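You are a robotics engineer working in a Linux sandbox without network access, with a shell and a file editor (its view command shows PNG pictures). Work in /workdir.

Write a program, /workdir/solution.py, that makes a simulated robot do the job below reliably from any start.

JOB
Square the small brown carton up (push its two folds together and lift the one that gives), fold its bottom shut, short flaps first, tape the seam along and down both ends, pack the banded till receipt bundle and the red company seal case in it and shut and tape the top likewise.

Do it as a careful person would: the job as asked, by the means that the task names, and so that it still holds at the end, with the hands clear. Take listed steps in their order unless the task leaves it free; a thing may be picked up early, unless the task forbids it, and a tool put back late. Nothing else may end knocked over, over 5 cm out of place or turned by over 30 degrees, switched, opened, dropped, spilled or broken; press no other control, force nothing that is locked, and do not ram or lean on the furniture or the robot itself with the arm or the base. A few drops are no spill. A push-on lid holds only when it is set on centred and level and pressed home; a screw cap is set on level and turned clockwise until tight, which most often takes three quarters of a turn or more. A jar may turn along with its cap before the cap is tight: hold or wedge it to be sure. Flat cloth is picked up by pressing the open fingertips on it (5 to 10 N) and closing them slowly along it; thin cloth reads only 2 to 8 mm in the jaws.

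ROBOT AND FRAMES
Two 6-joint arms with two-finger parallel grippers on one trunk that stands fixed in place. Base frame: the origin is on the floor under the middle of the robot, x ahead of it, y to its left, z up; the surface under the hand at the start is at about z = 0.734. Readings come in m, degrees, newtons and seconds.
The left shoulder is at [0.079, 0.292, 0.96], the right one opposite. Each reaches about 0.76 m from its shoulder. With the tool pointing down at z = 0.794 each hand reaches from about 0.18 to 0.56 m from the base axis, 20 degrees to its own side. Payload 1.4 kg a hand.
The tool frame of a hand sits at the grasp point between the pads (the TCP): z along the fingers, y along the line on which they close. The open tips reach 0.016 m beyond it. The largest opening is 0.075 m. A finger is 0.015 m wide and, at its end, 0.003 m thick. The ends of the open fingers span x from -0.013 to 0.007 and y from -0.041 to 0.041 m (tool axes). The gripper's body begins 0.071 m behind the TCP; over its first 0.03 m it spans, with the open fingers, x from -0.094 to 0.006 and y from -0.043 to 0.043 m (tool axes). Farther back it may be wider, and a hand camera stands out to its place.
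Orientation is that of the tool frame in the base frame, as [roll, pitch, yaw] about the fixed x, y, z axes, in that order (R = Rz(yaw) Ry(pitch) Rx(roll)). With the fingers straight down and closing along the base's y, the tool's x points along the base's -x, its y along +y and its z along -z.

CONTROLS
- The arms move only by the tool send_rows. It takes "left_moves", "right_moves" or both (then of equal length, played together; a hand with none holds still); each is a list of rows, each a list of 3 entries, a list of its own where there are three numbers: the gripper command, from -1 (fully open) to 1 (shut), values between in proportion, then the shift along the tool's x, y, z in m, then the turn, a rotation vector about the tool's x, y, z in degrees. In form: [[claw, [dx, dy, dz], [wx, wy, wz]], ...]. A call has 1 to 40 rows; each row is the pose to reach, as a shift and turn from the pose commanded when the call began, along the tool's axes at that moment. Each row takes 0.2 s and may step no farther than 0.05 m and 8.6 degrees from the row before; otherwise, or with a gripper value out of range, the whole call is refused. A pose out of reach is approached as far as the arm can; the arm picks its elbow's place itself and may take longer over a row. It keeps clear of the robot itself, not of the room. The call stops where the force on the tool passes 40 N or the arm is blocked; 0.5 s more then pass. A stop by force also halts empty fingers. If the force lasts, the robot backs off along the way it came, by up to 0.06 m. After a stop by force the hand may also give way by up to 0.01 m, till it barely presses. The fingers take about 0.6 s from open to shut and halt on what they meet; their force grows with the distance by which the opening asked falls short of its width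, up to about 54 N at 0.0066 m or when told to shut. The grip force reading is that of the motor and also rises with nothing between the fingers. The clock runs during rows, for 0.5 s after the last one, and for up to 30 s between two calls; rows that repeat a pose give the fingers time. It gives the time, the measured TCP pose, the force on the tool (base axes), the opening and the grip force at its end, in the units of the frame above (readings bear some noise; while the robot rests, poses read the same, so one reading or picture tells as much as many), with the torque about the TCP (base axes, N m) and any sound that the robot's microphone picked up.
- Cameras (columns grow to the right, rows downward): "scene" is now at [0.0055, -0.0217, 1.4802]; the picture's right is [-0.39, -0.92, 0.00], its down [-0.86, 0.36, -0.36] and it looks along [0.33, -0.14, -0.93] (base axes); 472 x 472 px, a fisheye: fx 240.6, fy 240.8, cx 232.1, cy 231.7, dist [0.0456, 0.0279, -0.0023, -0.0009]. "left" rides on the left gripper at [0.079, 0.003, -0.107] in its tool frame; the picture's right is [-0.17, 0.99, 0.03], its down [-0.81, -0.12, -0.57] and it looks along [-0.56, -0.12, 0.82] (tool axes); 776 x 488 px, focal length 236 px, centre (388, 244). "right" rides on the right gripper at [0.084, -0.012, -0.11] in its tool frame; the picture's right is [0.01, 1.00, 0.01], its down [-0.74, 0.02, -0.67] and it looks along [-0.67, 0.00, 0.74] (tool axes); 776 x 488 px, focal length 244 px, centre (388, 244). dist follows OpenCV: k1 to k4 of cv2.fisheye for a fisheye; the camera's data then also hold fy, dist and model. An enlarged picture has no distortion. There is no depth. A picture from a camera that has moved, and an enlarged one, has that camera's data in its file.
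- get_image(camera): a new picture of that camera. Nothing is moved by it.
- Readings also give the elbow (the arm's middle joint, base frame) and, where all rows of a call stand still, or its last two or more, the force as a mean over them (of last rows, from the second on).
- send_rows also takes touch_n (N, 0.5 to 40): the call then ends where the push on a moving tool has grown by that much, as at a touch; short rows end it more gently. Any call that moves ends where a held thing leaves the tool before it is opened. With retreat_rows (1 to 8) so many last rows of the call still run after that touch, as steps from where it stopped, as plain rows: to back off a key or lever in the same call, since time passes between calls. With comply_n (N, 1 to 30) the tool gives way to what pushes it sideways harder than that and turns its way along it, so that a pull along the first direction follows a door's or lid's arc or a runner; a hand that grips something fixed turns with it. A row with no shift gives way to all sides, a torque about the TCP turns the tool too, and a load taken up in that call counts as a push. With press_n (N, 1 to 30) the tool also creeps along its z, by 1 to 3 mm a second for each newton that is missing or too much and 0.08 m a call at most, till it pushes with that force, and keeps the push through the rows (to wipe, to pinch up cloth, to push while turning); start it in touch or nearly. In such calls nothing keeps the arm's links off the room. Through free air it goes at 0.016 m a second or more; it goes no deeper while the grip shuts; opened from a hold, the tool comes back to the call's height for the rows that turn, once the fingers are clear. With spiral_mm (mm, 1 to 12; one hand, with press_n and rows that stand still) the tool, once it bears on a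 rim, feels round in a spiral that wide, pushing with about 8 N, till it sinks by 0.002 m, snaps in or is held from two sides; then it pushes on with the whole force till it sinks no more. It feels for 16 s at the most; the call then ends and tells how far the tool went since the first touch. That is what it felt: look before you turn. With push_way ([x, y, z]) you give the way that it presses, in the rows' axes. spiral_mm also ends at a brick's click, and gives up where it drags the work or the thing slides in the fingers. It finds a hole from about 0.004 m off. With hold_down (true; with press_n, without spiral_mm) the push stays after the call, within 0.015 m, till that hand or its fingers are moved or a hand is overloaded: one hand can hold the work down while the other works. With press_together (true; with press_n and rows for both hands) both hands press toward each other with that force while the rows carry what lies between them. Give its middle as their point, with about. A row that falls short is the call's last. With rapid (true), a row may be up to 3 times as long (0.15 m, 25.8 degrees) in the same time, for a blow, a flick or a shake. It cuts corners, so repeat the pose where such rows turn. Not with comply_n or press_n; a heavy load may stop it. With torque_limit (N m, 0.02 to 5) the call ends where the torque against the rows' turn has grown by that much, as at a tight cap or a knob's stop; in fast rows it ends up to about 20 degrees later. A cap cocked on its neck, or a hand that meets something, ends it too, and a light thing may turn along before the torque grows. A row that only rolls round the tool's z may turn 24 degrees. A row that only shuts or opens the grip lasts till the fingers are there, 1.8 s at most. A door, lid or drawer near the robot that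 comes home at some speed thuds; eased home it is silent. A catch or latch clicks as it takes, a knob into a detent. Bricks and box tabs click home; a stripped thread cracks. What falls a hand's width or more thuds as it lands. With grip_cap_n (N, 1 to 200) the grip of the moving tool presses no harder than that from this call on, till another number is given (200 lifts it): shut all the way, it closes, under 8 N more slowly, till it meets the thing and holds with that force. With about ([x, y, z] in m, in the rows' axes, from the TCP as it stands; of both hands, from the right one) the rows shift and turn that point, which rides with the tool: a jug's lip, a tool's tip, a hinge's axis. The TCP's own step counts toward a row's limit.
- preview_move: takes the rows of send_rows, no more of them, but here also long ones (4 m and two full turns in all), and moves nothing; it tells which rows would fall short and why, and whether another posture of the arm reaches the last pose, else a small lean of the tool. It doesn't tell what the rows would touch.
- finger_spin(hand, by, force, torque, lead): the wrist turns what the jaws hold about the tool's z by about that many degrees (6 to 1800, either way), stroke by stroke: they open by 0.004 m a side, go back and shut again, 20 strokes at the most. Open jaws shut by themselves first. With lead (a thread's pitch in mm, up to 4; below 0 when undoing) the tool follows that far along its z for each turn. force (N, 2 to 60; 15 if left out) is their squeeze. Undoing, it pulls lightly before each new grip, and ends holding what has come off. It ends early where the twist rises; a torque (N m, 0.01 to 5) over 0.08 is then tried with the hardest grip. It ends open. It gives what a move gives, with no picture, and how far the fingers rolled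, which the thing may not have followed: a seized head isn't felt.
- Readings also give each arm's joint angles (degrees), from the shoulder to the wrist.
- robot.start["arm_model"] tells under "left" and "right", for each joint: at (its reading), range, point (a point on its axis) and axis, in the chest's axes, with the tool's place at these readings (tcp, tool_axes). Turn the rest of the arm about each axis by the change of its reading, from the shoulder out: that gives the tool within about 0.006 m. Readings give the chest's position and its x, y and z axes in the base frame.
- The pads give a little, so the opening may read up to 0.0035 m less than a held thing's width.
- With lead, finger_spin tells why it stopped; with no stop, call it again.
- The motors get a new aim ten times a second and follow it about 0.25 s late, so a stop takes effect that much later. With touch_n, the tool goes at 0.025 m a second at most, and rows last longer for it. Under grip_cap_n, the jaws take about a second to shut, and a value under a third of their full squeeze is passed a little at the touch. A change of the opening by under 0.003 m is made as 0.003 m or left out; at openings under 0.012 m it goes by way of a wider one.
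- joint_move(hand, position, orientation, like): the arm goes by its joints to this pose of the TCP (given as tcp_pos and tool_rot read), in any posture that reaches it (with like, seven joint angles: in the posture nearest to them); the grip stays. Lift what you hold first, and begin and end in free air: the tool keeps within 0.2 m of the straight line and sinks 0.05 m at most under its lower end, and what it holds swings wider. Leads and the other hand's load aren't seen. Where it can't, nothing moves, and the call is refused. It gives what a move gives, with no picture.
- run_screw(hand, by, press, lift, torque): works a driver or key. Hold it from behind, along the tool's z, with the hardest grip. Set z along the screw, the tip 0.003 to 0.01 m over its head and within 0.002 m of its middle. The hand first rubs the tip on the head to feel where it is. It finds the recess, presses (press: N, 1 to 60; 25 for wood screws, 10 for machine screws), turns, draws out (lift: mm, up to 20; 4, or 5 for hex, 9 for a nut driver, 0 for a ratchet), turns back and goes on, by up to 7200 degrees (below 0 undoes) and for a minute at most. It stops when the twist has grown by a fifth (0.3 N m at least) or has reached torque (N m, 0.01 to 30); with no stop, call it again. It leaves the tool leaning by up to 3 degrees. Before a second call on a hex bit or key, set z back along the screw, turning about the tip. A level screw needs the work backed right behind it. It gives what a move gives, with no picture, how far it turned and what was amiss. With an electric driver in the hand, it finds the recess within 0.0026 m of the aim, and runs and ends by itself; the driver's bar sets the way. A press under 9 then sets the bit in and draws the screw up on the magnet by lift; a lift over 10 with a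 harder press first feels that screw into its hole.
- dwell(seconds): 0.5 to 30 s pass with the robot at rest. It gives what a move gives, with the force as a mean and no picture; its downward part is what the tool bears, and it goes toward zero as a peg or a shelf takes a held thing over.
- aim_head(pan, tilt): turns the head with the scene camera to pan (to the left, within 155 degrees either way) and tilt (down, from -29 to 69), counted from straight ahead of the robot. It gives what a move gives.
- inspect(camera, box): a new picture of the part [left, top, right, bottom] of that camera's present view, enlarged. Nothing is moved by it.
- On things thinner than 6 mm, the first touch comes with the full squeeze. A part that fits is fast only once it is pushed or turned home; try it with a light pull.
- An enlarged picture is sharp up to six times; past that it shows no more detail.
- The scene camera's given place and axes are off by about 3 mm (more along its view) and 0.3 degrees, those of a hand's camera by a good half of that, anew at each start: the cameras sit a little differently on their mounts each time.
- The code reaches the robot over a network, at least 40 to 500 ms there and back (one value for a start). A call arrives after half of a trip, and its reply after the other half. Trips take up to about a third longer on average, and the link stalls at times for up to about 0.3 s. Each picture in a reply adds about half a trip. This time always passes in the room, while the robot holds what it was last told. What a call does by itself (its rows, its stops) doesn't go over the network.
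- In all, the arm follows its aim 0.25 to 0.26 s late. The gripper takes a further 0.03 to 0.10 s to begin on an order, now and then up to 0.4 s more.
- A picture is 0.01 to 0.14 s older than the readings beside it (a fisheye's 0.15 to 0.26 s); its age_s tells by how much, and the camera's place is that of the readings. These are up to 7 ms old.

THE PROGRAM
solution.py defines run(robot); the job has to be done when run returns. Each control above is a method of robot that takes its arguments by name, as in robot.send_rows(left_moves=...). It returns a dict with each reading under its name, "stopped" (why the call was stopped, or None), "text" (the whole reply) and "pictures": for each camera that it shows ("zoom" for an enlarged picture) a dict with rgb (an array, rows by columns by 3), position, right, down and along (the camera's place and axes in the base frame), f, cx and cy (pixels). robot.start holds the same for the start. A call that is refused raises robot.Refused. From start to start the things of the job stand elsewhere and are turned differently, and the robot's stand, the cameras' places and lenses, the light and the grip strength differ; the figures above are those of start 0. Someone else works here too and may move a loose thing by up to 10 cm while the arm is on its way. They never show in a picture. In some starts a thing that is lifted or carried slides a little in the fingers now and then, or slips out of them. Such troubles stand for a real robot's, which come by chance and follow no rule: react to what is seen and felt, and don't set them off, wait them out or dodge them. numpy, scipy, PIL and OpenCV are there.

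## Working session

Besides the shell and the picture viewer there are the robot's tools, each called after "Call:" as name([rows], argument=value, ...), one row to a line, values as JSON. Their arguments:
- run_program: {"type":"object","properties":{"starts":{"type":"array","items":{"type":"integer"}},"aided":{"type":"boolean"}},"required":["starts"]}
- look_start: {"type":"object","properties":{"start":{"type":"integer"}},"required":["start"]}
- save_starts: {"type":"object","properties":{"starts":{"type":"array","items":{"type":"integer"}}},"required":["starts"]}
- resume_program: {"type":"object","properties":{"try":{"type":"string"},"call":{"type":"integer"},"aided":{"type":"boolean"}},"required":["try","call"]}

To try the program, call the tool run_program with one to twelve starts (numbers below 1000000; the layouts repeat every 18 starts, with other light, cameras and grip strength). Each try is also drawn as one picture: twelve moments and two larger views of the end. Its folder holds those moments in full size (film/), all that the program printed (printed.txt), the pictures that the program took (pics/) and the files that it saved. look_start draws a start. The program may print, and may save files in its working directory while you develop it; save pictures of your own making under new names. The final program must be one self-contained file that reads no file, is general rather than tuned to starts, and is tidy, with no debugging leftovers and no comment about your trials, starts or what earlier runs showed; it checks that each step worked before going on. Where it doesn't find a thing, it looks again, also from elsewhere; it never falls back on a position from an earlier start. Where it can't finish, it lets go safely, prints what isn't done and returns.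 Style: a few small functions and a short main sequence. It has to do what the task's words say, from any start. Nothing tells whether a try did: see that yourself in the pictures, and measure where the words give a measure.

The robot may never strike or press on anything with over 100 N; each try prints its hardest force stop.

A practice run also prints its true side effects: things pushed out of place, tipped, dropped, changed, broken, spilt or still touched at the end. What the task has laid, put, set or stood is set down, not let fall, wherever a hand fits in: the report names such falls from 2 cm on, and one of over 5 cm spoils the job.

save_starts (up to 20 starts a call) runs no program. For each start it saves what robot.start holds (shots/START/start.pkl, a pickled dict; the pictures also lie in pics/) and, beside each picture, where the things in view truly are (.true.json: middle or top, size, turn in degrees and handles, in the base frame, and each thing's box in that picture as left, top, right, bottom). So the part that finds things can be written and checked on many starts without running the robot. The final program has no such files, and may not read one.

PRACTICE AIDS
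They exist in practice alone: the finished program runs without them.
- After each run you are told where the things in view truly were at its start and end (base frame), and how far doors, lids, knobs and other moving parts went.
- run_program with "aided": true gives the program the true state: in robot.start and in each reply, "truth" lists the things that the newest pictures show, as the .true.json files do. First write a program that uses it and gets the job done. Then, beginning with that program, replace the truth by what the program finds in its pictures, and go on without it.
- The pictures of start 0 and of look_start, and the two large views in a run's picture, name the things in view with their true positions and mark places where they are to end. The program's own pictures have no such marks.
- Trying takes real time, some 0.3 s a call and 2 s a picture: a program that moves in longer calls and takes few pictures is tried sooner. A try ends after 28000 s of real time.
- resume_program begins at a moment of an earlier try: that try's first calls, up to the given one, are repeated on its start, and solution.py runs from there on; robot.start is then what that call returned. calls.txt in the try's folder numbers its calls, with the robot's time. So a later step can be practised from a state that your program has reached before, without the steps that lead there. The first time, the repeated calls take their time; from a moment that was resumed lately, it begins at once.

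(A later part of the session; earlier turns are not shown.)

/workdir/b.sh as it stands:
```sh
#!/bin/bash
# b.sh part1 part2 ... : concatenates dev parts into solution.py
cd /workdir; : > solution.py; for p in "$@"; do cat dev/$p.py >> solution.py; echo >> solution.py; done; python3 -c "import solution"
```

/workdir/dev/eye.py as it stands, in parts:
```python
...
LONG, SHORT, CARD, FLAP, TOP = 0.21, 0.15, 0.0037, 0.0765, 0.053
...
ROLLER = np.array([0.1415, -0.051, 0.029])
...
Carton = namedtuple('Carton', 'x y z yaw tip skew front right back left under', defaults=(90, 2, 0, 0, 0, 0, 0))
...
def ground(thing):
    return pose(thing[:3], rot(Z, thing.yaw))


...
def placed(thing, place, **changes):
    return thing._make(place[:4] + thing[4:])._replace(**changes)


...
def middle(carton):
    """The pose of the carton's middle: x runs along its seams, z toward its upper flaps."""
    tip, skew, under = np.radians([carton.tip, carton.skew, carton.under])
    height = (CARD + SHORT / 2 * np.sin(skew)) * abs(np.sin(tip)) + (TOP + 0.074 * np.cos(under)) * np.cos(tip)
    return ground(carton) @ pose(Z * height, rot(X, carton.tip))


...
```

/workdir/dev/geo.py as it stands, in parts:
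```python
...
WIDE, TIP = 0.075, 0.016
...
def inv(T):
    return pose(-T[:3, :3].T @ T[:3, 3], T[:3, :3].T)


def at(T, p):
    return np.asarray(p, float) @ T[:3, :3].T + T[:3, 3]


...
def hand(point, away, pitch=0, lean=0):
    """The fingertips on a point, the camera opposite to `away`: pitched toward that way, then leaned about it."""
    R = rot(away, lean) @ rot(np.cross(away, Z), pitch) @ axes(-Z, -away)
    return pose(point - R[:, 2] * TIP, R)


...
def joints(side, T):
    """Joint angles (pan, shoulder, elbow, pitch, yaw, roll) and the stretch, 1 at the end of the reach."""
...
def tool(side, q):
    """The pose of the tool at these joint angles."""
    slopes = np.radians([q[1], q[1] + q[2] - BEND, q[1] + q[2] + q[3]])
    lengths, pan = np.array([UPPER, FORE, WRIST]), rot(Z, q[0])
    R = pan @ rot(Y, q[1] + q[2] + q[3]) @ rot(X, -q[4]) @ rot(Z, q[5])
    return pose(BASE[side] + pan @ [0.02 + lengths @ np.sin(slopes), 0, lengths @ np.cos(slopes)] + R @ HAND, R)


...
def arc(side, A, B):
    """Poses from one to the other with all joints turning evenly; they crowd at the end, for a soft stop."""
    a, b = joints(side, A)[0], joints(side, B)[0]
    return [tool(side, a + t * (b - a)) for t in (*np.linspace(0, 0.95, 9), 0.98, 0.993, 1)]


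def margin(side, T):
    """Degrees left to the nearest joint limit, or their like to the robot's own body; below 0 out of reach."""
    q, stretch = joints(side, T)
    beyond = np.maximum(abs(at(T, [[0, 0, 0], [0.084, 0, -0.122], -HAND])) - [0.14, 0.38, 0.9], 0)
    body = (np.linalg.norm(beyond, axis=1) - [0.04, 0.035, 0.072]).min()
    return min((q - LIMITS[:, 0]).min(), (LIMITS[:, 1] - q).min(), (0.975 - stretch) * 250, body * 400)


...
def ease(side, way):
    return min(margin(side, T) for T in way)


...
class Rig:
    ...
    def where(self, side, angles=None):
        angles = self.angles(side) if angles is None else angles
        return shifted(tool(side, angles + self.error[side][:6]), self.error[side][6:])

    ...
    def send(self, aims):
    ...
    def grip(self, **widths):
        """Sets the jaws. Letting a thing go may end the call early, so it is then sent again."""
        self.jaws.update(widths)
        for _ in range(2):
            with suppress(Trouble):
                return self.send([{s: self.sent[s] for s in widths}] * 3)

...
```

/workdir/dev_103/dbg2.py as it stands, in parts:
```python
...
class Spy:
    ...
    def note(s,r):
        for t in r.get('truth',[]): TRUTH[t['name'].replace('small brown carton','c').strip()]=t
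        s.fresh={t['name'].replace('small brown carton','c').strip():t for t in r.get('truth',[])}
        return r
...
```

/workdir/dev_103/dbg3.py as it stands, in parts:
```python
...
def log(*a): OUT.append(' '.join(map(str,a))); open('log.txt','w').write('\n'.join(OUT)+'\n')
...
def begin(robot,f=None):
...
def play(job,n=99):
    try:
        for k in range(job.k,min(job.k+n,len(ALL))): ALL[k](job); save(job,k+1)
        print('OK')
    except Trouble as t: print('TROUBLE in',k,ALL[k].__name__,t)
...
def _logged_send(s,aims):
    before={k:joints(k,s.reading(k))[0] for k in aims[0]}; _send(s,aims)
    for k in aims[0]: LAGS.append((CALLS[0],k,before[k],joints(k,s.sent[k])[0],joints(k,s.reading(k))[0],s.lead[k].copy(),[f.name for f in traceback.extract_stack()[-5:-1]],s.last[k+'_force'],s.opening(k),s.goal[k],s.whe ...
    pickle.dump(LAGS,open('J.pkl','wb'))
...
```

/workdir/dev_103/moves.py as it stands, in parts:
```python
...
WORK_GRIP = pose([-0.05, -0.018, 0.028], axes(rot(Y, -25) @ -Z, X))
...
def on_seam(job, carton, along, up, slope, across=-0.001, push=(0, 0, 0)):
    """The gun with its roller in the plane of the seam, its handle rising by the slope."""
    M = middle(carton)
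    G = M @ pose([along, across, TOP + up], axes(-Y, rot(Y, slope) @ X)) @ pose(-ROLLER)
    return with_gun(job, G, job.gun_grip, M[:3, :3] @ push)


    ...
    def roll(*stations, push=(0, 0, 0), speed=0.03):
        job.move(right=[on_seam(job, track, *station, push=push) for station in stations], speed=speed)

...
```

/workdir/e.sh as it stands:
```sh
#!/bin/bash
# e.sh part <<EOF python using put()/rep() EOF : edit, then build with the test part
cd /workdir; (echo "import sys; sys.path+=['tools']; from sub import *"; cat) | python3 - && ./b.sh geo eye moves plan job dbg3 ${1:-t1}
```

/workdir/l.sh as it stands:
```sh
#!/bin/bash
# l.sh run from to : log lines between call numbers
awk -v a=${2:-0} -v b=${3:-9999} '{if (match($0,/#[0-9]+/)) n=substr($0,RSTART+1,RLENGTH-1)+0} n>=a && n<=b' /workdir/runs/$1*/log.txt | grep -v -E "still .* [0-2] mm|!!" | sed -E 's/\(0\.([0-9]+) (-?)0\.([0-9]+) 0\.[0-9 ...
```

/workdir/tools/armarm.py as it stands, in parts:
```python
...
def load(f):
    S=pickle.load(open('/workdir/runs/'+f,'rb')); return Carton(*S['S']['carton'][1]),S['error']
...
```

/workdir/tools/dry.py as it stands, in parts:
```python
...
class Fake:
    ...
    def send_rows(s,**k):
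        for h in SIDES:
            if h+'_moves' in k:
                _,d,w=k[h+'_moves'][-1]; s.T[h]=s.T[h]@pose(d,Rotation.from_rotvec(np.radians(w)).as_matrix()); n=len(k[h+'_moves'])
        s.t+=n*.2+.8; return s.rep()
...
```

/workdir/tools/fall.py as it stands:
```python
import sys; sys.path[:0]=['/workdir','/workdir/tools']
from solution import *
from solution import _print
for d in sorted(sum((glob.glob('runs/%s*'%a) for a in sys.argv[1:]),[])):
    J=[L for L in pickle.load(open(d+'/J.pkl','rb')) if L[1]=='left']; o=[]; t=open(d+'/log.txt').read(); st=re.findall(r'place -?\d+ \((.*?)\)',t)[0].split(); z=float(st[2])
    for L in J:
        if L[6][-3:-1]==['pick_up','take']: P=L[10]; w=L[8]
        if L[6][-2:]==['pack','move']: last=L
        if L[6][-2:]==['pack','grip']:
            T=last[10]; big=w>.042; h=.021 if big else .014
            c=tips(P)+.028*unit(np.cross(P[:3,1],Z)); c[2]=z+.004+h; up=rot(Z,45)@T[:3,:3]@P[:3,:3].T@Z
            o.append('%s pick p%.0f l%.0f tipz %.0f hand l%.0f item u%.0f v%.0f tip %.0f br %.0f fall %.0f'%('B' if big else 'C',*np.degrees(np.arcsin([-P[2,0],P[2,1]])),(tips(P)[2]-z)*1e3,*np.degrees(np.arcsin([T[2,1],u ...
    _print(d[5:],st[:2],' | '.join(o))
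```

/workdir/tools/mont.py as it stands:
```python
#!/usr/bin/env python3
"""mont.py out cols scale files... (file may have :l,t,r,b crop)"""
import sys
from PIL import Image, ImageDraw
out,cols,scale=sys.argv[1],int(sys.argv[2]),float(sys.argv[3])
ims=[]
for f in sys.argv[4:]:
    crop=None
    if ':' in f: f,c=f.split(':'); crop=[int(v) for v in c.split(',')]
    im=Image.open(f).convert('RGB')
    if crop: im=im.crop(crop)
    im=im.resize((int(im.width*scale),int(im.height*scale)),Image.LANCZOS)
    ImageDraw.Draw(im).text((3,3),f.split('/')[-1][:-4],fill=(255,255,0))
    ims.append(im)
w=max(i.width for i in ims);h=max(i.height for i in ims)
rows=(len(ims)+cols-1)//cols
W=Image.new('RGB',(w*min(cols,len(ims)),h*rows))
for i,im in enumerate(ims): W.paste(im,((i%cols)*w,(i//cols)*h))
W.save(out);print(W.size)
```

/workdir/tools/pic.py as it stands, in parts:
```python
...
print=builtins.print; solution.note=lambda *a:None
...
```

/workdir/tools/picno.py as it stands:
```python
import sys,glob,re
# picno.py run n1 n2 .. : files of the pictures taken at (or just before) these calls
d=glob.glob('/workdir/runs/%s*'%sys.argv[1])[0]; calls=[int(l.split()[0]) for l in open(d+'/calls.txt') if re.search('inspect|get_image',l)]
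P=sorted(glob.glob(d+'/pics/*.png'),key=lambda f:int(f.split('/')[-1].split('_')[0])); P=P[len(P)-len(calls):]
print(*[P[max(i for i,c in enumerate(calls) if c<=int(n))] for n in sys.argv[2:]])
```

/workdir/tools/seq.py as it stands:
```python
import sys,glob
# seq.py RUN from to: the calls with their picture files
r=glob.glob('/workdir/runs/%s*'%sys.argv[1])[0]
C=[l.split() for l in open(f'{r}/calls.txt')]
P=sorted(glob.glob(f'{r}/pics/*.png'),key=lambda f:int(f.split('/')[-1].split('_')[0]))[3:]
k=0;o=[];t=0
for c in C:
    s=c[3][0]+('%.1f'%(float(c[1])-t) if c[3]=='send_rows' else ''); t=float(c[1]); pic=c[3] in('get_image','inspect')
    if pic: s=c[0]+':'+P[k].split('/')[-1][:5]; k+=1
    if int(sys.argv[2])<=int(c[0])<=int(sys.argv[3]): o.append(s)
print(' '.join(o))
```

Call:
resume_program(try="104_start201", call=93)

```text
start 201: the program ran to its end; ended at 223 s after 2 calls; force stops 1, the hardest at 40 N; side effects: none; picture: runs/108_start201/film.png
truly, at the start (base frame, m): small brown carton middle [0.455, -0.064, 0.724], turned -75.0 degrees; banded till receipt bundle middle [0.528, 0.183, 0.747], turned 130.0 degrees; small brown carton inside top [0.412, -0.076, 0.801], turned -75.0 degrees; red company seal case middle [0.618, 0.201, 0.74], turned -54.0 degrees; small brown carton front bottom flap middle [0.37, -0.088, 0.724], turned to 0.0 degrees (shut 90.0, open 0.0); small brown carton left bottom flap middle [0.366, -0.058, 0.731], turned to 0.0 degrees (shut 90.0, open 0.0); small brown carton back bottom flap middle [0.409, -0.232, 0.733], turned to 0.0 degrees (shut 90.0, open 0.0); small brown carton left wall middle [0.448, -0.035, 0.731], turned to 2.0 degrees (shut 90.0, open 0.0); small brown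 carton back wall middle [0.495, -0.209, 0.733], turned to 178.0 degrees (shut 90.0, open 0.0); small brown carton left top flap middle [0.53, -0.013, 0.731], turned to 0.0 degrees (shut 90.0, open 0.0); small brown carton front top flap middle [0.541, -0.041, 0.724], turned to 0.0 degrees (shut 90.0, open 0.0); small brown carton back top flap middle [0.58, -0.186, 0.733], turned to 0.0 degrees (shut 90.0, open 0.0); outgoing goods tray middle [0.541, 0.24, 0.728], turned -66.0 degrees
truly, at the end (base frame, m): small brown carton middle [0.452, -0.057, 0.724], turned -94.0 degrees; banded till receipt bundle middle [0.528, 0.183, 0.747], turned 130.0 degrees; small brown carton inside top [0.408, -0.055, 0.801], turned -94.0 degrees; red company seal case middle [0.618, 0.201, 0.74], turned -54.0 degrees; small brown carton left wall middle [0.454, -0.027, 0.731], turned to 2.0 degrees (shut 90.0, open 0.0); small brown carton right wall middle [0.441, -0.237, 0.727], turned to 2.0 degrees (shut 90.0, open 0.0); small brown carton left bottom flap middle [0.369, -0.022, 0.731], turned to 0.0 degrees (shut 90.0, open 0.0); small brown carton left top flap middle [0.539, -0.033, 0.731], turned to 0.0 degrees (shut 90.0, open 0.0); small brown carton back wall middle [0.443, -0.207, 0.733], turned to 178.0 degrees (shut 90.0, open 0.0); small brown carton right bottom flap middle [0.356, -0.232, 0.727], turned to 0.0 degrees (shut 90.0, open 0.0); small brown carton front bottom flap middle [0.363, -0.052, 0.724], turned to -0.0 degrees (shut 90.0, open 0.0); small brown carton front top flap middle [0.541, -0.063, 0.724], turned to -0.0 degrees (shut 90.0, open 0.0); small brown carton back bottom flap middle [0.354, -0.202, 0.733], turned to 0.0 degrees (shut 90.0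, open 0.0); small brown carton back top flap middle [0.531, -0.213, 0.733], turned to 0.0 degrees (shut 90.0, open 0.0); outgoing goods tray middle [0.541, 0.24, 0.728], turned -66.0 degrees; red tape gun middle [0.424, -0.611, 0.751], turned 40.0 degrees
truly, parts that move: small brown carton front bottom flap turns from 90 (shut) to 0 (open) degrees: 0 at the start, 0 to 0 on the way, -0 at the end; small brown carton left bottom flap turns from 90 (shut) to 0 (open) degrees: 0 at the start, 0 to 0 on the way, 0 at the end; small brown carton back bottom flap turns from 90 (shut) to 0 (open) degrees: 0 at the start, 0 to 0 on the way, 0 at the end; small brown carton left wall turns from 90 (shut) to 0 (open) degrees: 2 at the start, 2 to 2 on the way, 2 at the end; small brown carton back wall turns from 90 (shut) to 0 (open) degrees: 178 at the start, 178 to 178 on the way, 178 at the end; small brown carton left top flap turns from 90 (shut) to 0 (open) degrees: 0 at the start, 0 to 0 on the way, 0 at the end; small brown carton front top flap turns from 90 (shut) to 0 (open) degrees: 0 at the start, 0 to 0 on the way, -0 at the end; small brown carton back top flap turns from 90 (shut) to 0 (open) degrees: 0 at the start, 0 to 0 on the way, 0 at the end
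#0 clock: 222.0
left_tcp_pos: [0.4558, 0.0616, 0.7336]
left_tool_rot: [-149.6, -4.9, 176.6]
left_force: [0.5, 0.0, -0.2]
left_torque: [-0.02, -0.07, -0.01]
left_opening: 0.0
left_grip_force: 34.3
left_joint angles: [19.1, 64.8, 0.0, 68.8, 42.0, 59.5, 18.1]
left_elbow: [0.3051, 0.215, 1.0721]
right_tcp_pos: [0.4281, -0.3351, 0.7328]
right_tool_rot: [133.3, 7.2, 176.1]
right_force: [-2.2, 1.3, -0.4]
right_torque: [0.03, 0.01, -0.01]
right_opening: 0.0058
right_grip_force: 0.2
right_joint angles: [-22.1, 59.8, 0.0, 86.1, 46.2, 44.1, -26.5]
right_elbow: [0.2899, -0.393, 1.0929]
left joints allow a turn about the tool's z of: [140.0, -100.0]
right joints allow a turn about the tool's z of: [150.0, -90.0]
chest position: [0.0001, -0.0001, 0.9601]
chest axes: [[1.0, 0.0, 0.0], [0.0, 1.0, 0.0], [0.0, 0.0, 1.0]]
head pan, tilt: [-15.1, 59.9]
stops so far: 1, the hardest at 40 N
stopped in row 6 (right hand): the force on the tool passed its limit at 40 N (the readings are from after the stop); the commanded pose is now the measured one
```

```bash
cd /workdir; grep -n "def send" -A16 dev/geo.py | head -30; ./e.sh all <<'E'
rep('geo',"def send(self, aims):","def send(self, aims, **options):","self.robot.send_rows(**rows)","self.robot.send_rows(**rows, **options)",
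"""    def take(self, **widths):""",'''    def let_down(self, side, width):
        """Slackens the grip, so that the thing in it settles, and then opens the jaws."""
        for cap, opening in ((4, 0), (200, width), (200, width)):
            self.jaws[side] = opening
            with suppress(Trouble):
                self.send([{side: self.sent[side]}] * 3, grip_cap_n=cap)

    def take(self, **widths):''')
rep('moves',"job.grip(left=min(WIDE, job.opening('left') + 0.022))","job.let_down('left', min(WIDE, job.opening('left') + 0.022))",
"hand([-0.028, 0, item.height - depth]","hand([-0.014 - item.length / 7, 0, item.height - depth]")
rep('dbg3',"def _logged_send(s,aims):","def _logged_send(s,aims,**o):","_send(s,aims)\n","_send(s,aims,**o)\n")
E
sed -i "s/\['pack','grip'\]:/['pack','let_down'] and last:/; s/^    _print(d/            last=None\n    _print(d/" tools/fall.py; python3 -c "import solution"
```

```text
224:    def send(self, aims):
225-        steps = {s: [inv(self.sent[s]) @ aim[s] for aim in aims] for s in aims[0]}
226-        rows = {s + '_moves': [[1 - 2 * self.jaws[s] / WIDE, D[:3, 3].tolist(), rotvec(D[:3, :3]).tolist()]
227-                               for D in steps[s]] for s in steps}
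228-        try:
229-            self.last = self.robot.send_rows(**rows)
230-        except self.robot.Refused as refusal:
231-            self.last = dict(self.last, stopped=str(refusal))
232-        self.sent.update(aims[-1])
233-        trouble = self.last['stopped'] or 'short by' in self.last['text'] and 'an arm falls short'
234-        if trouble:
235-            note('short', self.last['text'])
236-            for side in SIDES if self.last['stopped'] else aims[0]:
237-                self.restart(side)
238-            raise Trouble(trouble)
239-
240-    def move(self, left=None, right=None, speed=0.15, spin=30):
```

Call:
run_program(starts=[202,204,201], aided=true)

```text
start 202: the program ran to its end; ended at 1269 s after 515 calls; force stops 0; side effects: none; picture: runs/109_start202/film.png
truly, at the start (base frame, m): banded till receipt bundle middle [0.345, 0.079, 0.764], turned 97.0 degrees; small brown carton inside top [0.329, -0.182, 0.818], turned -82.0 degrees; red company seal case middle [0.454, 0.082, 0.757], turned -131.0 degrees; small brown carton front bottom flap middle [0.285, -0.188, 0.742], turned to 0.0 degrees (shut 90.0, open 0.0); small brown carton left bottom flap middle [0.285, -0.157, 0.748], turned to 0.0 degrees (shut 90.0, open 0.0); small brown carton back bottom flap middle [0.306, -0.336, 0.751], turned to 0.0 degrees (shut 90.0, open 0.0); small brown carton left wall middle [0.369, -0.146, 0.748], turned to 2.0 degrees (shut 90.0, open 0.0); small brown carton back wall middle [0.394, -0.324, 0.751], turned to 178.0 degrees (shut 90.0, open 0.0); small brown carton front top flap middle [0.461, -0.163, 0.742], turned to 0.0 degrees (shut 90.0, open 0.0); small brown carton left top flap middle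 [0.453, -0.134, 0.748], turned to 0.0 degrees (shut 90.0, open 0.0); small brown carton back top flap middle [0.482, -0.311, 0.751], turned to 0.0 degrees (shut 90.0, open 0.0); outgoing goods tray middle [0.393, 0.135, 0.746], turned -87.0 degrees; carton leaflet middle [0.715, -0.232, 0.873], turned -86.0 degrees; red tape gun middle [0.458, -0.557, 0.769], turned -27.0 degrees
truly, at the end (base frame, m): small brown carton middle [0.47, -0.083, 0.792], turned -45.0 degrees; red company seal case middle [0.408, -0.143, 0.797], turned -133.0 degrees; red tape gun middle [0.455, -0.552, 0.769], turned -28.0 degrees
truly, parts that move: small brown carton front bottom flap turns from 90 (shut) to 0 (open) degrees: 0 at the start, -3.6 to 90.4 on the way, 90 at the end; small brown carton left bottom flap turns from 90 (shut) to 0 (open) degrees: 0 at the start, -0.1 to 162.9 on the way, 90.9 at the end; small brown carton back bottom flap turns from 90 (shut) to 0 (open) degrees: 0 at the start, -13.3 to 90.5 on the way, 90 at the end; small brown carton left wall turns from 90 (shut) to 0 (open) degrees: 2 at the start, 2 to 135 on the way, 87.4 at the end; small brown carton back wall turns from 90 (shut) to 0 (open) degrees: 178 at the start, 45 to 178 on the way, 92.6 at the end; small brown carton front top flap turns from 90 (shut) to 0 (open) degrees: 0 at the start, -15 to 90.4 on the way, 90.4 at the end; small brown carton left top flap turns from 90 (shut) to 0 (open) degrees: 0 at the start, -1.4 to 163.5 on the way, 94.8 at the end; small brown carton back top flap turns from 90 (shut) to 0 (open) degrees: 0 at the start, -2.2 to 90.4 on the way, 90.3 at the end
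#48   !! ["right hand out of reach, approached as far as the arm can: row 9 (row 9: the arm would meet the robot's body; short by 0.003 m and 8.0 degrees)"] ['look_round:653', 'swing:258', 'move:254']
#52   !! ["right hand out of reach, approached as far as the arm can: row 1 (row 1: the arm would meet the robot's body; short by 0.018 m and 8.0 degrees)"] ['look_round:653', 'swing:258', 'move:254']
#515 OK

start 204: the program ran to its end; ended at 1176 s after 467 calls; force stops 0; side effects: none; picture: runs/109_start204/film.png
truly, at the start (base frame, m): small brown carton middle [0.521, -0.214, 0.738], turned -116.0 degrees; banded till receipt bundle middle [0.489, 0.04, 0.76], turned 49.0 degrees; small brown carton inside top [0.48, -0.195, 0.815], turned -116.0 degrees; red company seal case middle [0.599, 0.024, 0.754], turned -120.0 degrees; small brown carton back bottom flap middle [0.376, -0.311, 0.747], turned to 0.0 degrees (shut 90.0, open 0.0); small brown carton right bottom flap middle [0.366, -0.34, 0.741], turned to -0.0 degrees (shut 90.0, open 0.0); small brown carton back wall middle [0.456, -0.349, 0.747], turned to 178.0 degrees (shut 90.0, open 0.0); small brown carton front bottom flap middle [0.441, -0.176, 0.738], turned to 0.0 degrees (shut 90.0, open 0.0); small brown carton left bottom flap middle [0.457, -0.15, 0.744], turned to 0.0 degrees (shut 90.0, open 0.0); small brown carton back top flap middle [0.536, -0.388, 0.747], turned to 0.0 degrees (shut 90.0, open 0.0); small brown carton left wall middle [0.534, -0.187, 0.744], turned to 2.0 degrees (shut 90.0, open 0.0); small brown carton front top flap middle [0.601, -0.253, 0.738], turned to 0.0 degrees (shut 90.0, open 0.0); small brown carton left top flap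 middle [0.61, -0.224, 0.744], turned to 0.0 degrees (shut 90.0, open 0.0); red tape gun middle [0.524, -0.588, 0.765], turned 19.0 degrees
truly, at the end (base frame, m): small brown carton middle [0.475, -0.108, 0.789], turned -41.0 degrees; banded till receipt bundle middle [0.419, -0.17, 0.762], turned 45.0 degrees; red company seal case middle [0.477, -0.206, 0.76], turned 56.0 degrees; small brown carton back wall middle [0.374, -0.223, 0.789], turned to 89.6 degrees (shut 90.0, open 0.0)
truly, parts that move: small brown carton back bottom flap turns from 90 (shut) to 0 (open) degrees: 0 at the start, -14.1 to 90.5 on the way, 90.1 at the end; small brown carton right bottom flap turns from 90 (shut) to 0 (open) degrees: -0 at the start, -0 to 164.4 on the way, 89.7 at the end; small brown carton back wall turns from 90 (shut) to 0 (open) degrees: 178 at the start, 45.1 to 178 on the way, 89.6 at the end; small brown carton front bottom flap turns from 90 (shut) to 0 (open) degrees: 0 at the start, -4.4 to 90.4 on the way, 90.1 at the end; small brown carton left bottom flap turns from 90 (shut) to 0 (open) degrees: 0 at the start, 0 to 161.6 on the way, 89.7 at the end; small brown carton back top flap turns from 90 (shut) to 0 (open) degrees: 0 at the start, -0.9 to 90.3 on the way, 90.2 at the end; small brown carton left wall turns from 90 (shut) to 0 (open) degrees: 2 at the start, 2 to 134.9 on the way, 90.4 at the end; small brown carton front top flap turns from 90 (shut) to 0 (open) degrees: 0 at the start, -14.5 to 90.3 on the way, 90.3 at the end
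#79   !! ["right hand out of reach, approached as far as the arm can: row 1 (row 1: the arm can't take that pose from this posture; short by 0.0 m and 3.0 degrees)"] ['carry_gun:1301', 'set_gun:938', 'grip:265']
#241   !! ["right hand out of reach, approached as far as the arm can: row 1 (row 1: the arm can't take that pose from this posture; short by 0.0 m and 3.0 degrees)"] ['use_gun:1391', 'set_gun:938', 'grip:265']
#307 PUSHED ds tray [ 3. -1.  0.] 0.0 since 306
#339 PUSHED ds tray [4. 4. 0.] 0.0 since 326
#467 OK

start 201: the program ran to its end; ended at 1222 s after 517 calls; force stops 0; side effects: none; picture: runs/109_start201/film.png
truly, at the start (base frame, m): small brown carton middle [0.455, -0.064, 0.724], turned -75.0 degrees; banded till receipt bundle middle [0.528, 0.183, 0.747], turned 130.0 degrees; small brown carton inside top [0.412, -0.076, 0.801], turned -75.0 degrees; red company seal case middle [0.618, 0.201, 0.74], turned -54.0 degrees; small brown carton front bottom flap middle [0.37, -0.088, 0.724], turned to 0.0 degrees (shut 90.0, open 0.0); small brown carton left bottom flap middle [0.366, -0.058, 0.731], turned to 0.0 degrees (shut 90.0, open 0.0); small brown carton back bottom flap middle [0.409, -0.232, 0.733], turned to 0.0 degrees (shut 90.0, open 0.0); small brown carton left wall middle [0.448, -0.035, 0.731], turned to 2.0 degrees (shut 90.0, open 0.0); small brown carton back wall middle [0.495, -0.209, 0.733], turned to 178.0 degrees (shut 90.0, open 0.0); small brown carton left top flap middle [0.53, -0.013, 0.731], turned to 0.0 degrees (shut 90.0, open 0.0); small brown carton front top flap middle [0.541, -0.041, 0.724], turned to 0.0 degrees (shut 90.0, open 0.0); small brown carton back top flap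 middle [0.58, -0.186, 0.733], turned to 0.0 degrees (shut 90.0, open 0.0); outgoing goods tray middle [0.541, 0.24, 0.728], turned -66.0 degrees
truly, at the end (base frame, m): small brown carton middle [0.508, -0.092, 0.775], turned -46.0 degrees; red company seal case middle [0.451, -0.148, 0.783], turned 46.0 degrees
truly, parts that move: small brown carton front bottom flap turns from 90 (shut) to 0 (open) degrees: 0 at the start, -6 to 90.3 on the way, 90.1 at the end; small brown carton left bottom flap turns from 90 (shut) to 0 (open) degrees: 0 at the start, 0 to 139.1 on the way, 89.7 at the end; small brown carton back bottom flap turns from 90 (shut) to 0 (open) degrees: 0 at the start, -12.5 to 90.5 on the way, 90.1 at the end; small brown carton left wall turns from 90 (shut) to 0 (open) degrees: 2 at the start, 2 to 135 on the way, 88.4 at the end; small brown carton back wall turns from 90 (shut) to 0 (open) degrees: 178 at the start, 45 to 178 on the way, 91.6 at the end; small brown carton left top flap turns from 90 (shut) to 0 (open) degrees: 0 at the start, -1.4 to 163.1 on the way, 95.6 at the end; small brown carton front top flap turns from 90 (shut) to 0 (open) degrees: 0 at the start, -13.6 to 90.5 on the way, 90.5 at the end; small brown carton back top flap turns from 90 (shut) to 0 (open) degrees: 0 at the start, -0.7 to 90.5 on the way, 90.4 at the end
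#323 bring_near: the case has been moved
#517 OK
```

```bash
cd /workdir; python3 tools/fall.py 109; for s in 202 204 201; do echo $s; grep -E " item|PUSHED|survey" runs/109_start$s/log.txt | cut -c1-150; grep -c "lane \[" runs/109_start$s/log.txt; done; ./l.sh 109_start204 290 345; python3 tools/seq.py 109_start204 296 345
```

```text
109_start201 ['0.450', '-0.140'] B pick p-10 l-0 tipz 27 hand l-22 item u-21 v-0 tip 54 br 188 fall 24 | C pick p-10 l0 tipz 9 hand l-22 item u-23 v0 tip 67 br 201 fall 12
109_start202 ['0.420', '-0.140'] B pick p-8 l2 tipz 35 hand l-17 item u-19 v2 tip 49 br 187 fall 11 | C pick p-10 l-0 tipz 16 hand l-18 item u-18 v1 tip 65 br 201 fall 3
109_start204 ['0.420', '-0.160'] B pick p-10 l-8 tipz 28 hand l-19 item u-10 v0 tip 51 br 188 fall 19 | C pick p-9 l26 tipz 25 hand l-21 item u-47 v-2 tip 72 br 207 fall 4
202
 survey 0.88 (0.386 -0.255 0.738 -82) {'left': array([ 0.507,  0.391,  0.12 ,  0.381, -1.261, -7.626,  0.005,  0.003, -0.004]), 'right': array([-0.468
  item ('banded', array([  3., -10.,  16.]), 92.0, 0) ('red co', array([-140.,  183.,    9.]), 96.0, 0)
  item ('banded', array([  3., -10.,  16.]), 92.0, 0) ('red co', array([ 2., -9., 50.]), 91.0, 0)
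5
204
 survey 0.89 (0.485 -0.281 0.734 -116) {'left': array([ 0.041,  0.458,  0.155,  3.   ,  1.272, -0.734,  0.01 , -0.005, -0.001]), 'right': array([ 0.61
  item ('banded', array([-0., -6., 18.]), 86.0, 4) ('red co', array([ -7., 265.,  10.]), 103.0, 0)
#307 PUSHED ds tray [ 3. -1.  0.] 0.0 since 306
  item ('banded', array([-0., -6., 18.]), 86.0, 4) ('red co', array([23., -5., 51.]), 90.0, 4)
#339 PUSHED ds tray [4. 4. 0.] 0.0 since 326
4
201
 survey 0.88 (0.473 -0.135 0.720 -75) {'left': array([ 1.093,  0.921,  0.113, -6.297, -2.616,  0.564, -0.022,  0.003,  0.004]), 'right': array([-0.621
  item ('banded', array([ 8., -2., 19.]), 90.0, 4) ('red co', array([-134.,  365.,   10.]), 172.0, 0)
  item ('banded', array([ 8., -2., 19.]), 90.0, 4) ('red co', array([ 4., -2., 53.]), 92.0, 4)
4
 #293 see 0.93 (416 -170 -43 0 90 1 0 -9 -0 90) | BW=93 [ 0.421 -0.172 0.789] y-44.0
 item ('banded', array([-0., -6., 18.]), 86.0, 4) ('red co', array([ -7., 265., 10.]), 103.0, 0)
 lane 0.37
 #297 see 0.79 (592 026 59 0.095 0.037 0.029) | ([0.598, 0.025, 0.754], -121.0, 0)
 #298 see 0.92 (416 -170 -43 0 90 1 0 -9 -0 90) | BW=93 [ 0.421 -0.172 0.789] y-44.0
 #305 hand 0.61 (598 026 239 0.090 0.034 0.028) [-3. 6. 0.] l e[0 0 2] F[-10 7 1] FTF=-9 RBF=93 RW=87 [ 0.421 -0.172 0.789] y-44.0
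#307 PUSHED ds tray [ 3. -1. 0.] 0.0 since 306
 #318 see 0.92 (416 -170 -43 0 90 1 0 -9 -0 90) | BW=93 [ 0.421 -0.172 0.789] y-44.0
 item ('banded', array([-0., -6., 18.]), 86.0, 4) ('red co', array([23., -5., 51.]), 90.0, 4)
 lane 0.7
=== #319 t=794 9 centre_goods
 #328 see 0.94 (415 -162 -45 0 90 1 0 -9 20 90) | BW=93 [ 0.42 -0.164 0.789] y-45.0
 #337 see 0.93 (420 -157 -45 0 90 1 19 -8 20 90) | 
 #338 see 0.93 (420 -157 -45 0 90 1 19 -9 20 90) | 
#339 PUSHED ds tray [4. 4. 0.] 0.0 since 326
=== #345 t=862 10 fold_shut
296:341_s 297:342_z 298:343_z s6.7 300:345_z s6.8 302:347_z s6.8 d 305:350_l s2.7 s1.6 s8.8 s1.8 s3.2 311:357_z s4.0 s1.4 s1.6 s1.3 s2.9 s6.0 318:364_z 319:365_z s5.2 321:367_z s2.2 s1.8 s5.2 s1.5 s1.8 s5.0 328:375_z s5.2 330:377_z s2.2 s1.8 s5.4 s2.0 s1.8 s5.0 337:384_z 338:385_z s5.3 340:387_z s3.4 s1.8 s1.7 s2.6 s5.0
```

```bash
cd /workdir && for f in runs/097* runs/10[123]*; do echo $(basename $f) $(grep " item" $f/log.txt | tail -1 | sed -E "s/array|'banded'|'red co'|[(),.]|item//g"); done; tools/mont.py /tmp/m.png 3 0.7 runs/109_start204/pics/{341_scene,357_zoom,364_zoom}.png
```

```text
097_start18 [ 6 -8 20] 900 4 [ 2 -6 57] 890 4
097_start26 [ 1 -8 18] 890 4 [-5 1 54] 890 4
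097_start38 [ 2 -3 16] 920 0 [-1 -3 50] 940 0
097_start42 [ 7 -11 15] 930 4 [11 -6 50] 910 4
097_start49 [ 5 -5 17] 880 0 [ 2 -1 50] 910 0
097_start53 [ 2 -1 17] 930 0 [-1 -2 50] 930 0
101_start109
101_start114
102_start114 [-1 -4 16] 940 0 [ 4 -4 50] 920 0
102_start126 [ 6 -8 20] 900 4 [-3 -4 57] 900 4
102_start127 [ 8 -9 19] 890 4 [-4 -1 54] 930 4
102_start128 [ 2 -4 16] 900 0 [-4 -5 50] 910 0
102_start138 [ 4 -4 17] 900 0 [-1 -1 52] 870 0
102_start143 [-292 348 13] 460 0 [ 2 -5 10] 1030 0
103_start114 [ 1 -1 16] 900 0 [ 7 -3 50] 920 0
103_start138 [ 2 -2 17] 920 0 [-4 -4 52] 880 0
103_start143 [ 3 -3 17] 920 0 [-1 -2 50] 930 0
103_start147 [ 4 -7 17] 910 0 [ 2 -1 52] 910 0
103_start149 [ 2 -6 17] 940 0 [-3 -9 54] 930 0
103_start151 [ 5 -5 20] 910 3 [ 4 -4 56] 880 3
(990, 330)
```

View /tmp/m.png

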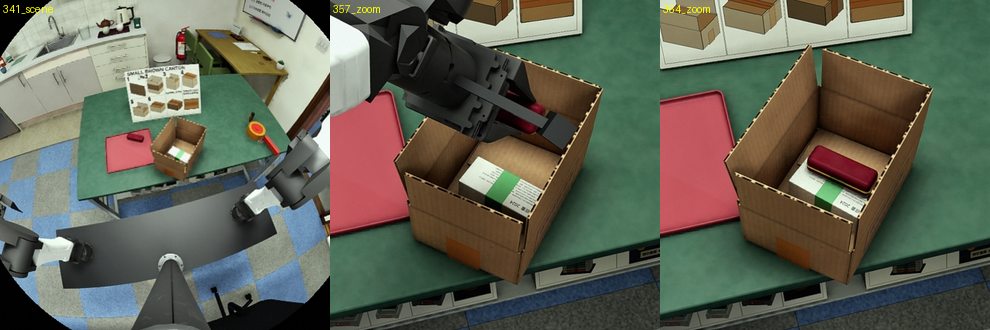

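```bash
cd /workdir && ./e.sh all <<'E'
rep('geo','''    def let_down(self, side, width):
        """Slackens the grip, so that the thing in it settles, and then opens the jaws."""
        for cap, opening in ((4, 0), (200, width), (200, width)):
            self.jaws[side] = opening
            with suppress(Trouble):
                self.send([{side: self.sent[side]}] * 3, grip_cap_n=cap)
''','''    def let_down(self, **widths):
        """Slackens the grip, so that a heavy thing in it settles, and then opens the jaws."""
        for cap in (4, 200, 200):
            with suppress(Trouble):
                self.send([{s: self.sent[s] for s in widths}] * 3, grip_cap_n=cap)
            self.jaws.update(widths)
''')
rep('moves',"    job.let_down('left', min(WIDE, job.opening('left') + 0.022))","""    release = job.let_down if isinstance(item, Bundle) else job.grip
    release(left=min(WIDE, job.opening('left') + 0.022))""")
rep('eye',"if ease(side, arc(side, self.rig.goal[side], tool(side, q))) < 5:","if not self.rig.in_step[side] or ease(side, arc(side, self.rig.goal[side], tool(side, q))) < 5:")
E
grep -E "lane \[|grip |weight" runs/109_start202/log.txt | cut -c1-170; python3 tools/seq.py 104_start200 430 520 | tr ' ' '\n' | grep : | tr '\n' ' '; echo; python3 tools/seq.py 104_start203 430 520 | tr ' ' '\n' | grep : | tr '\n' ' '
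```

```text
   weight 4.1 r e[-17  13 -19] F[ 0 -1 -9]
   weight 4.2 r e[-16  13 -20] F[ 0  0 -8]
   grip 9.9 -0.1 -0.8 0.53 true [-3.  3. 29.] droop -0.2
   weight 4.5 r e[-10   4 -27] F[-1  1 -8]
   weight 4.7 r e[-10   3 -27] F[-1  0 -9]
   grip -0.3 -0.7 1.4 1.00 true [-13. -14.  30.] droop 0.4
  lane [ 0.2   0.25  0.36  0.51  0.52  0.52  0.55  0.57  0.57  0.57  0.59  0.18  0.01  0.01  0.03 -0.01  0.03  0.02 -0.01 -0.01 -0.01  0.    0.62]
   grip 9.2 -1.1 -0.1 0.53 true [-1.  3. 28.] droop -0.4
   weight 5.0 r e[-10   3 -29] F[-1  0 -9]
   weight 5.0 r e[-10   2 -28] F[ 0  0 -8]
   grip -0.5 -1.1 1.5 1.00 true [-13. -14.  29.] droop 0.7
  lane [0.21 0.25 0.37 0.52 0.54 0.53 0.54 0.57 0.57 0.58 0.6  0.58 0.6  0.64 0.62 0.63 0.67 0.69 0.66 0.7  0.71 0.7  0.7 ]
  lane [0.67 0.57 0.49]
   grip 8.9 -0.0 -0.0 0.53 true [-1.  3. 28.] droop -0.2
   weight 4.8 r e[-10   1 -27] F[-1  0 -8]
   weight 4.8 r e[-10   1 -28] F[-2  0 -8]
   grip -0.2 -0.8 1.2 1.00 true [-12. -13.  28.] droop 0.9
  lane [0.55 0.48 0.49 0.44 0.47 0.48 0.51 0.53 0.54 0.55 0.55 0.56 0.58 0.6  0.59 0.66 0.63 0.65 0.69 0.64 0.65 0.67 0.71]
  lane [0.65 0.56 0.66]
   weight 5.1 r e[-10   5 -23] F[-1 -1 -9]
   weight 5.3 r e[-10   5 -24] F[ 0  0 -9]
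448:503_z 449:504_z 450:505_z 451:506_z 453:508_z 457:513_r 463:519_z 466:522_l 468:524_z 471:527_r 497:554_z 498:555_z 501:559_r 503:561_z 505:563_z 518:576_z 
430:478_r 454:503_z 455:504_z 456:505_z 457:506_z 459:509_z 463:513_r 469:519_z 472:522_l 474:524_z 477:527_r 501:553_z 502:554_z 505:557_r 507:559_z 509:561_z 520:572_z 
```

```bash
cd /workdir && grep -h -E " grip .* 1.00 true| grip .* 0.[6-9]. true" runs/103*/log.txt runs/109*/log.txt | grep -E "true \[ *-?[0-9]+\. +-[0-9]" | cut -c9-80 | awk 'NR%2'; python3 tools/seq.py 109_start202 225 250 | tr ' ' '\n' | grep : | tr '\n' ' '; cat tools/track.py; tools/mont.py /tmp/m.png 3 0.7 runs/104_start200/pics/504_zoom.png runs/104_start203/pics/504_zoom.png $(python3 tools/picno.py 109_start202 $(grep -B1 -m1 "lane \[" runs/109_start202/log.txt | grep -o "#[0-9]*" | tr -d '#'))
```

```text
-0.1 -0.9 1.0 0.96 true [-0. -1. 35.] droop 0.7
0.7 0.3 3.1 1.00 true [-9. -2. 27.] droop 2.0
-0.3 -1.3 1.7 1.00 true [-5. -7. 36.] droop -0.0
2.0 -0.1 -0.7 0.62 true [ 5. -1. 31.] droop -0.2
1.6 0.1 -1.1 0.64 true [ 5. -1. 32.] droop -0.2
-0.2 -1.4 1.5 1.00 true [-5. -5. 33.] droop 0.9
0.2 -1.2 1.4 1.00 true [-2. -4. 32.] droop 0.2
2.3 -1.0 -2.6 0.82 true [-2. -2. 31.] droop -0.2
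0.4 -1.0 -3.0 0.85 true [-1. -2. 32.] droop 0.4
-0.3 -0.7 1.4 1.00 true [-13. -14.  30.] droop 0.4
-0.2 -0.8 1.2 1.00 true [-12. -13.  28.] droop 0.9
-0.7 -1.0 2.6 1.00 true [ 1. -1. 35.] droop 1.4
-0.5 -1.0 2.8 1.00 true [ 0. -1. 34.] droop 0.8
227:266_r import sys; sys.path[:0]=['/workdir','/workdir/tools']
from solution import *
from solution import _print
# track.py globs : believed roller position (u,v,z from top) after each roll call of every pass
R=[];N=[]
for d in sorted(sum((glob.glob('runs/'+a+'*') for a in sys.argv[1:]),[])):
    J=pickle.load(open(d+'/J.pkl','rb')); lines=open(d+'/log.txt').read().split('\n')
    for i,l in enumerate(lines):
        m=re.match(r' #(\d+) see \S+ \(([^)]*)\)',l)
        if m and len(m[2].split())==11: c=Carton(*map(float,m[2].split())); n0=int(m[1])
        if l.startswith('   grip') and 'weight' not in lines[i+1]:
            x,_,a=map(float,l.split()[1:4]); grip=pose([x/1000,0,0])@WORK_GRIP@pose(R=rot(Y,a))
            P=[(at(inv(middle(c))@e[10]@inv(grip),ROLLER)-Z*TOP)*1000 for e in J if e[0]>n0 and e[0]<n0+45 and e[1]=='right' and 'roll' in e[6]]
            res=[k for k in lines[i:i+22] if 'lane [' in k][:2]; ok=all((np.array(k.split('[')[1][:-1].split(),float)>.1).all() for k in res)
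            t=re.search(r'true \[(.*)\] droop (\S+)',l)
            if len(P)>=12: R.append(P[:4]+P[-8:]); N.append((d[5:],c.under,ok,x,a,t and (t[1].split()[2],t[2])))
R=np.array(R); np.set_printoptions(precision=0)
for k,n in enumerate('uvz'): _print(n,'mean',R[:,:,k].mean(0),'sd',R[:,:,k].std(0))
for r,n in zip(R,N):
    if not n[2]: _print(n,'v',r[:,1],'z',r[[0,1,10],2],'u',r[[1,10],0])
_print('ok v range first',np.sort([r[1,1] for r,n in zip(R,N) if n[2]])[[0,1,-2,-1]],'last',np.sort([r[10,1] for r,n in zip(R,N) if n[2]])[[0,1,-2,-1]])
_print([(n[4],n[5]) for n in N[::2]])
(990, 330)
```

View /tmp/m.png

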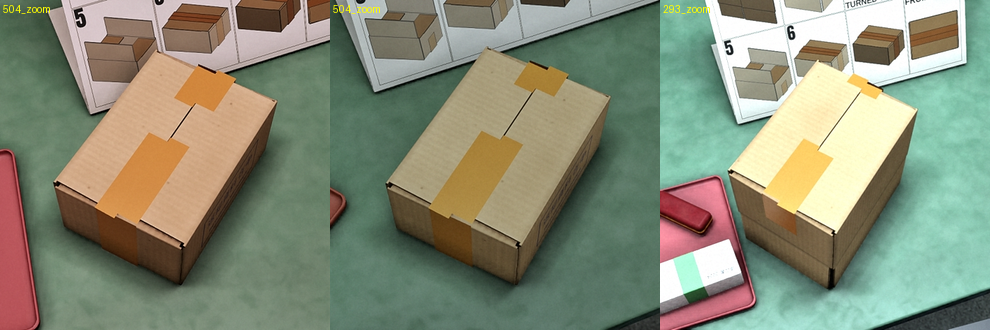

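```bash
cd /workdir && python3 tools/track.py 109; cat > /tmp/k.py <<'E'
from pic import *
import pickle
class J: gun_weight=4.7; gun_grip=WORK_GRIP
for under in (0,90):
  c=Carton(.42,-.14,.738,-45,0,90,under=under)
  for u,sl in ((.105,90),(.06,88),(.03,80),(0,72),(-.05,57),(-.1,42)):
    P=[at(inv(middle(c))@on_seam(J,c,u,.01,sl,push=-f*Z)@inv(WORK_GRIP),ROLLER)*1000 for f in (0,5)]
    print(under,u,sl,(P[1]-P[0]).round(),joints('right',on_seam(J,c,u,.01,sl))[0].round(), margin('right',on_seam(J,c,u,.01,sl)).round())
for r in ('109_start202','109_start204','103_start138'):
  print(r,[(int(e[7][2])) for e in pickle.load(open(f'/workdir/runs/{r}/J.pkl','rb')) if e[1]=='right' and 'roll' in e[6]])
E
PYTHONPATH=$PYTHONPATH:/workdir/tools python3 /tmp/k.py
```

```text
u mean [ 128.  109.  106.   58.  -54.  -98. -118. -110. -119. -114. -118. -143.] sd [ 3. 16.  2.  4.  1.  6.  1.  5.  1.  5.  3.  1.]
v mean [ 5.  8. 10. -2.  7.  5.  1. -5.  0.  3. 10.  8.] sd [3. 3. 3. 4. 3. 3. 3. 2. 2. 4. 4. 3.]
z mean [-51.  -6.  23.   6.   6.   5.  -6.  -3. -23. -46. -45. -47.] sd [1. 5. 1. 5. 2. 5. 2. 4. 2. 1. 2. 3.]
('109_start202', 0.0, False, -0.3, 1.4, ('30.', '0.4')) v [ 3. 10.  6. -8.  3.  5. -2. -8. -2. -3.  5.  0.] z [-53.  -1. -47.] u [ 106. -115.]
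ok v range first [ 4.  5.  9. 13.] last [ 3. 12. 12. 13.]
[(1.3, ('33.', '1.3')), (1.4, ('30.', '0.4')), (1.2, ('28.', '0.9')), (2.8, ('34.', '0.8'))]
0 0.105 90 [-18. -25. -34.] [ -5.   7.  82.  30.  45. -27.] 37.0
0 0.06 88 [-20. -30. -38.] [  2.  -3.  93.  24.  39. -24.] 49.0
0 0.03 80 [-26. -40. -48.] [ 12. -13. 103.  19.  26. -24.] 62.0
0 0 72 [-22. -46. -56.] [ 26. -20. 111.  15.   9. -25.] 64.0
0 -0.05 57 [ -7. -32. -43.] [ 56. -23. 119.   9. -25. -28.] 56.0
0 -0.1 42 [-13.  -4. -27.] [ 79. -12. 121.   3. -53. -32.] 35.0
90 0.105 90 [-21. -28. -35.] [ -5.   6. 100.  13.  45. -27.] 43.0
90 0.06 88 [-23. -33. -38.] [  2.  -3. 110.   8.  39. -24.] 49.0
90 0.03 80 [-28. -43. -49.] [ 12. -14. 121.   2.  26. -24.] 54.0
90 0 72 [-23. -50. -56.] [ 26. -21. 128.  -2.   9. -25.] 47.0
90 -0.05 57 [ -7. -36. -43.] [ 56. -22. 135.  -8. -25. -28.] 40.0
90 -0.1 42 [-12.  -6. -26.] [ 79.  -7. 134. -16. -53. -32.] 30.0
109_start202 [0, -6, 2, 2, 5, -5, -3, -3, -3, -2, -8, -9, 0, -5, 2, 5, 5, -4, -1, 0, -3, -2, -10, -9, -2, -6, 0, 2, 4, -1, -5, -5, -6, -5, -5, -5]
109_start204 [0, -10, 1, 5, 5, -3, -2, -3, -2, -2, -8, -9, -2, -9, 0, 3, 6, -1, -4, -4, -5, -5, -9, -7]
103_start138 [0, -10, 2, 4, 4, -3, -3, -2, -3, -3, -9, -8, -1, -9, 0, 4, 5, 0, -4, -4, -6, -4, -5, -7]
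```

```bash
cd /workdir; grep "===" runs/109_start202/log.txt | tr '\n' ' '; cat > dev/t2.py <<'E'
def run(robot):
    job=begin(robot,'109_start202/S%d.pkl'%N); play(job,1)
E
N=$(grep -m1 "tape_seam" runs/109_start202/log.txt | grep -o "#[0-9]*" | tr -d '#'); echo "N=$N" >> dev/t2.py; echo $N; ./e.sh t2 <<'E'
rep('moves',"""    track = placed(carton, (*at(ground(carton), Y * offset), carton.yaw))
""",'''    def steer(across, *stations):
        """Pressing on the top bends the arm sideways, so the roller is led back after each stretch."""
        for along, slope in stations:
            roll((along, 0.01, slope, across), push=-5 * Z)
            note('steer', job, across, job.roller(track))
            across += np.clip(0.8 * (0.004 - job.roller(track)[1]), -0.01, 0.01)
        return across

    track = placed(carton, (*at(ground(carton), Y * offset), carton.yaw))
''',"        roll((0.105, 0.01, 90, 0.003), (0.06, 0.01, 88, 0.004), push=-5 * Z)\n","        across = steer(0.007, (0.102, 90), (0.06, 88))\n",
"        roll((0, 0.01, 72, 0.006), (-0.1, 0.01, 42, 0.009), push=-5 * Z)\n","""        steer(across, (0.03, 80), (0, 72), (-0.05, 57))
        steer(0.009, (-0.1, 42))
""","""        roller = at(job.where('right') @ inv(job.gun_grip), ROLLER)
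""","","middle(carton)[2, 3] + TOP + 0.045 - roller[2]","TOP + 0.045 - job.roller(carton)[2]")
rep('plan',"""    def opening(self, side):
        return 0
""","""    def opening(self, side):
        return 0

    def roller(self, carton):
        return np.zeros(3)
""")
rep('job',"""    def seen_from(self, camera""",'''    def roller(self, carton):
        """Where the gun's roller is, from the middle of the carton."""
        return at(inv(middle(carton)) @ self.where('right') @ inv(self.gun_grip), ROLLER)

    def seen_from(self, camera''')
rep('dbg3',"    if kind=='lane':","    if kind=='steer' and isinstance(a[0],Job): log('   steer %.0f'%(a[1]*1e3),((a[2]-Z*TOP)*1e3).round())\n    if kind=='lane':")
E
```

```text
=== #91 t=191 1 square_up === #111 t=247 2 stand === #122 t=277 3 make_true === #133 t=311 4 fold_shut === #205 t=483 5 tape_seam === #303 t=756 6 turn_over === #311 t=782 7 stand === #322 t=811 8 pack_goods === #367 t=903 9 centre_goods === #393 t=972 10 fold_shut === #447 t=1094 11 tape_seam === #498 t=1239 12 return_gun === #515 t=1268 13 END 205
```

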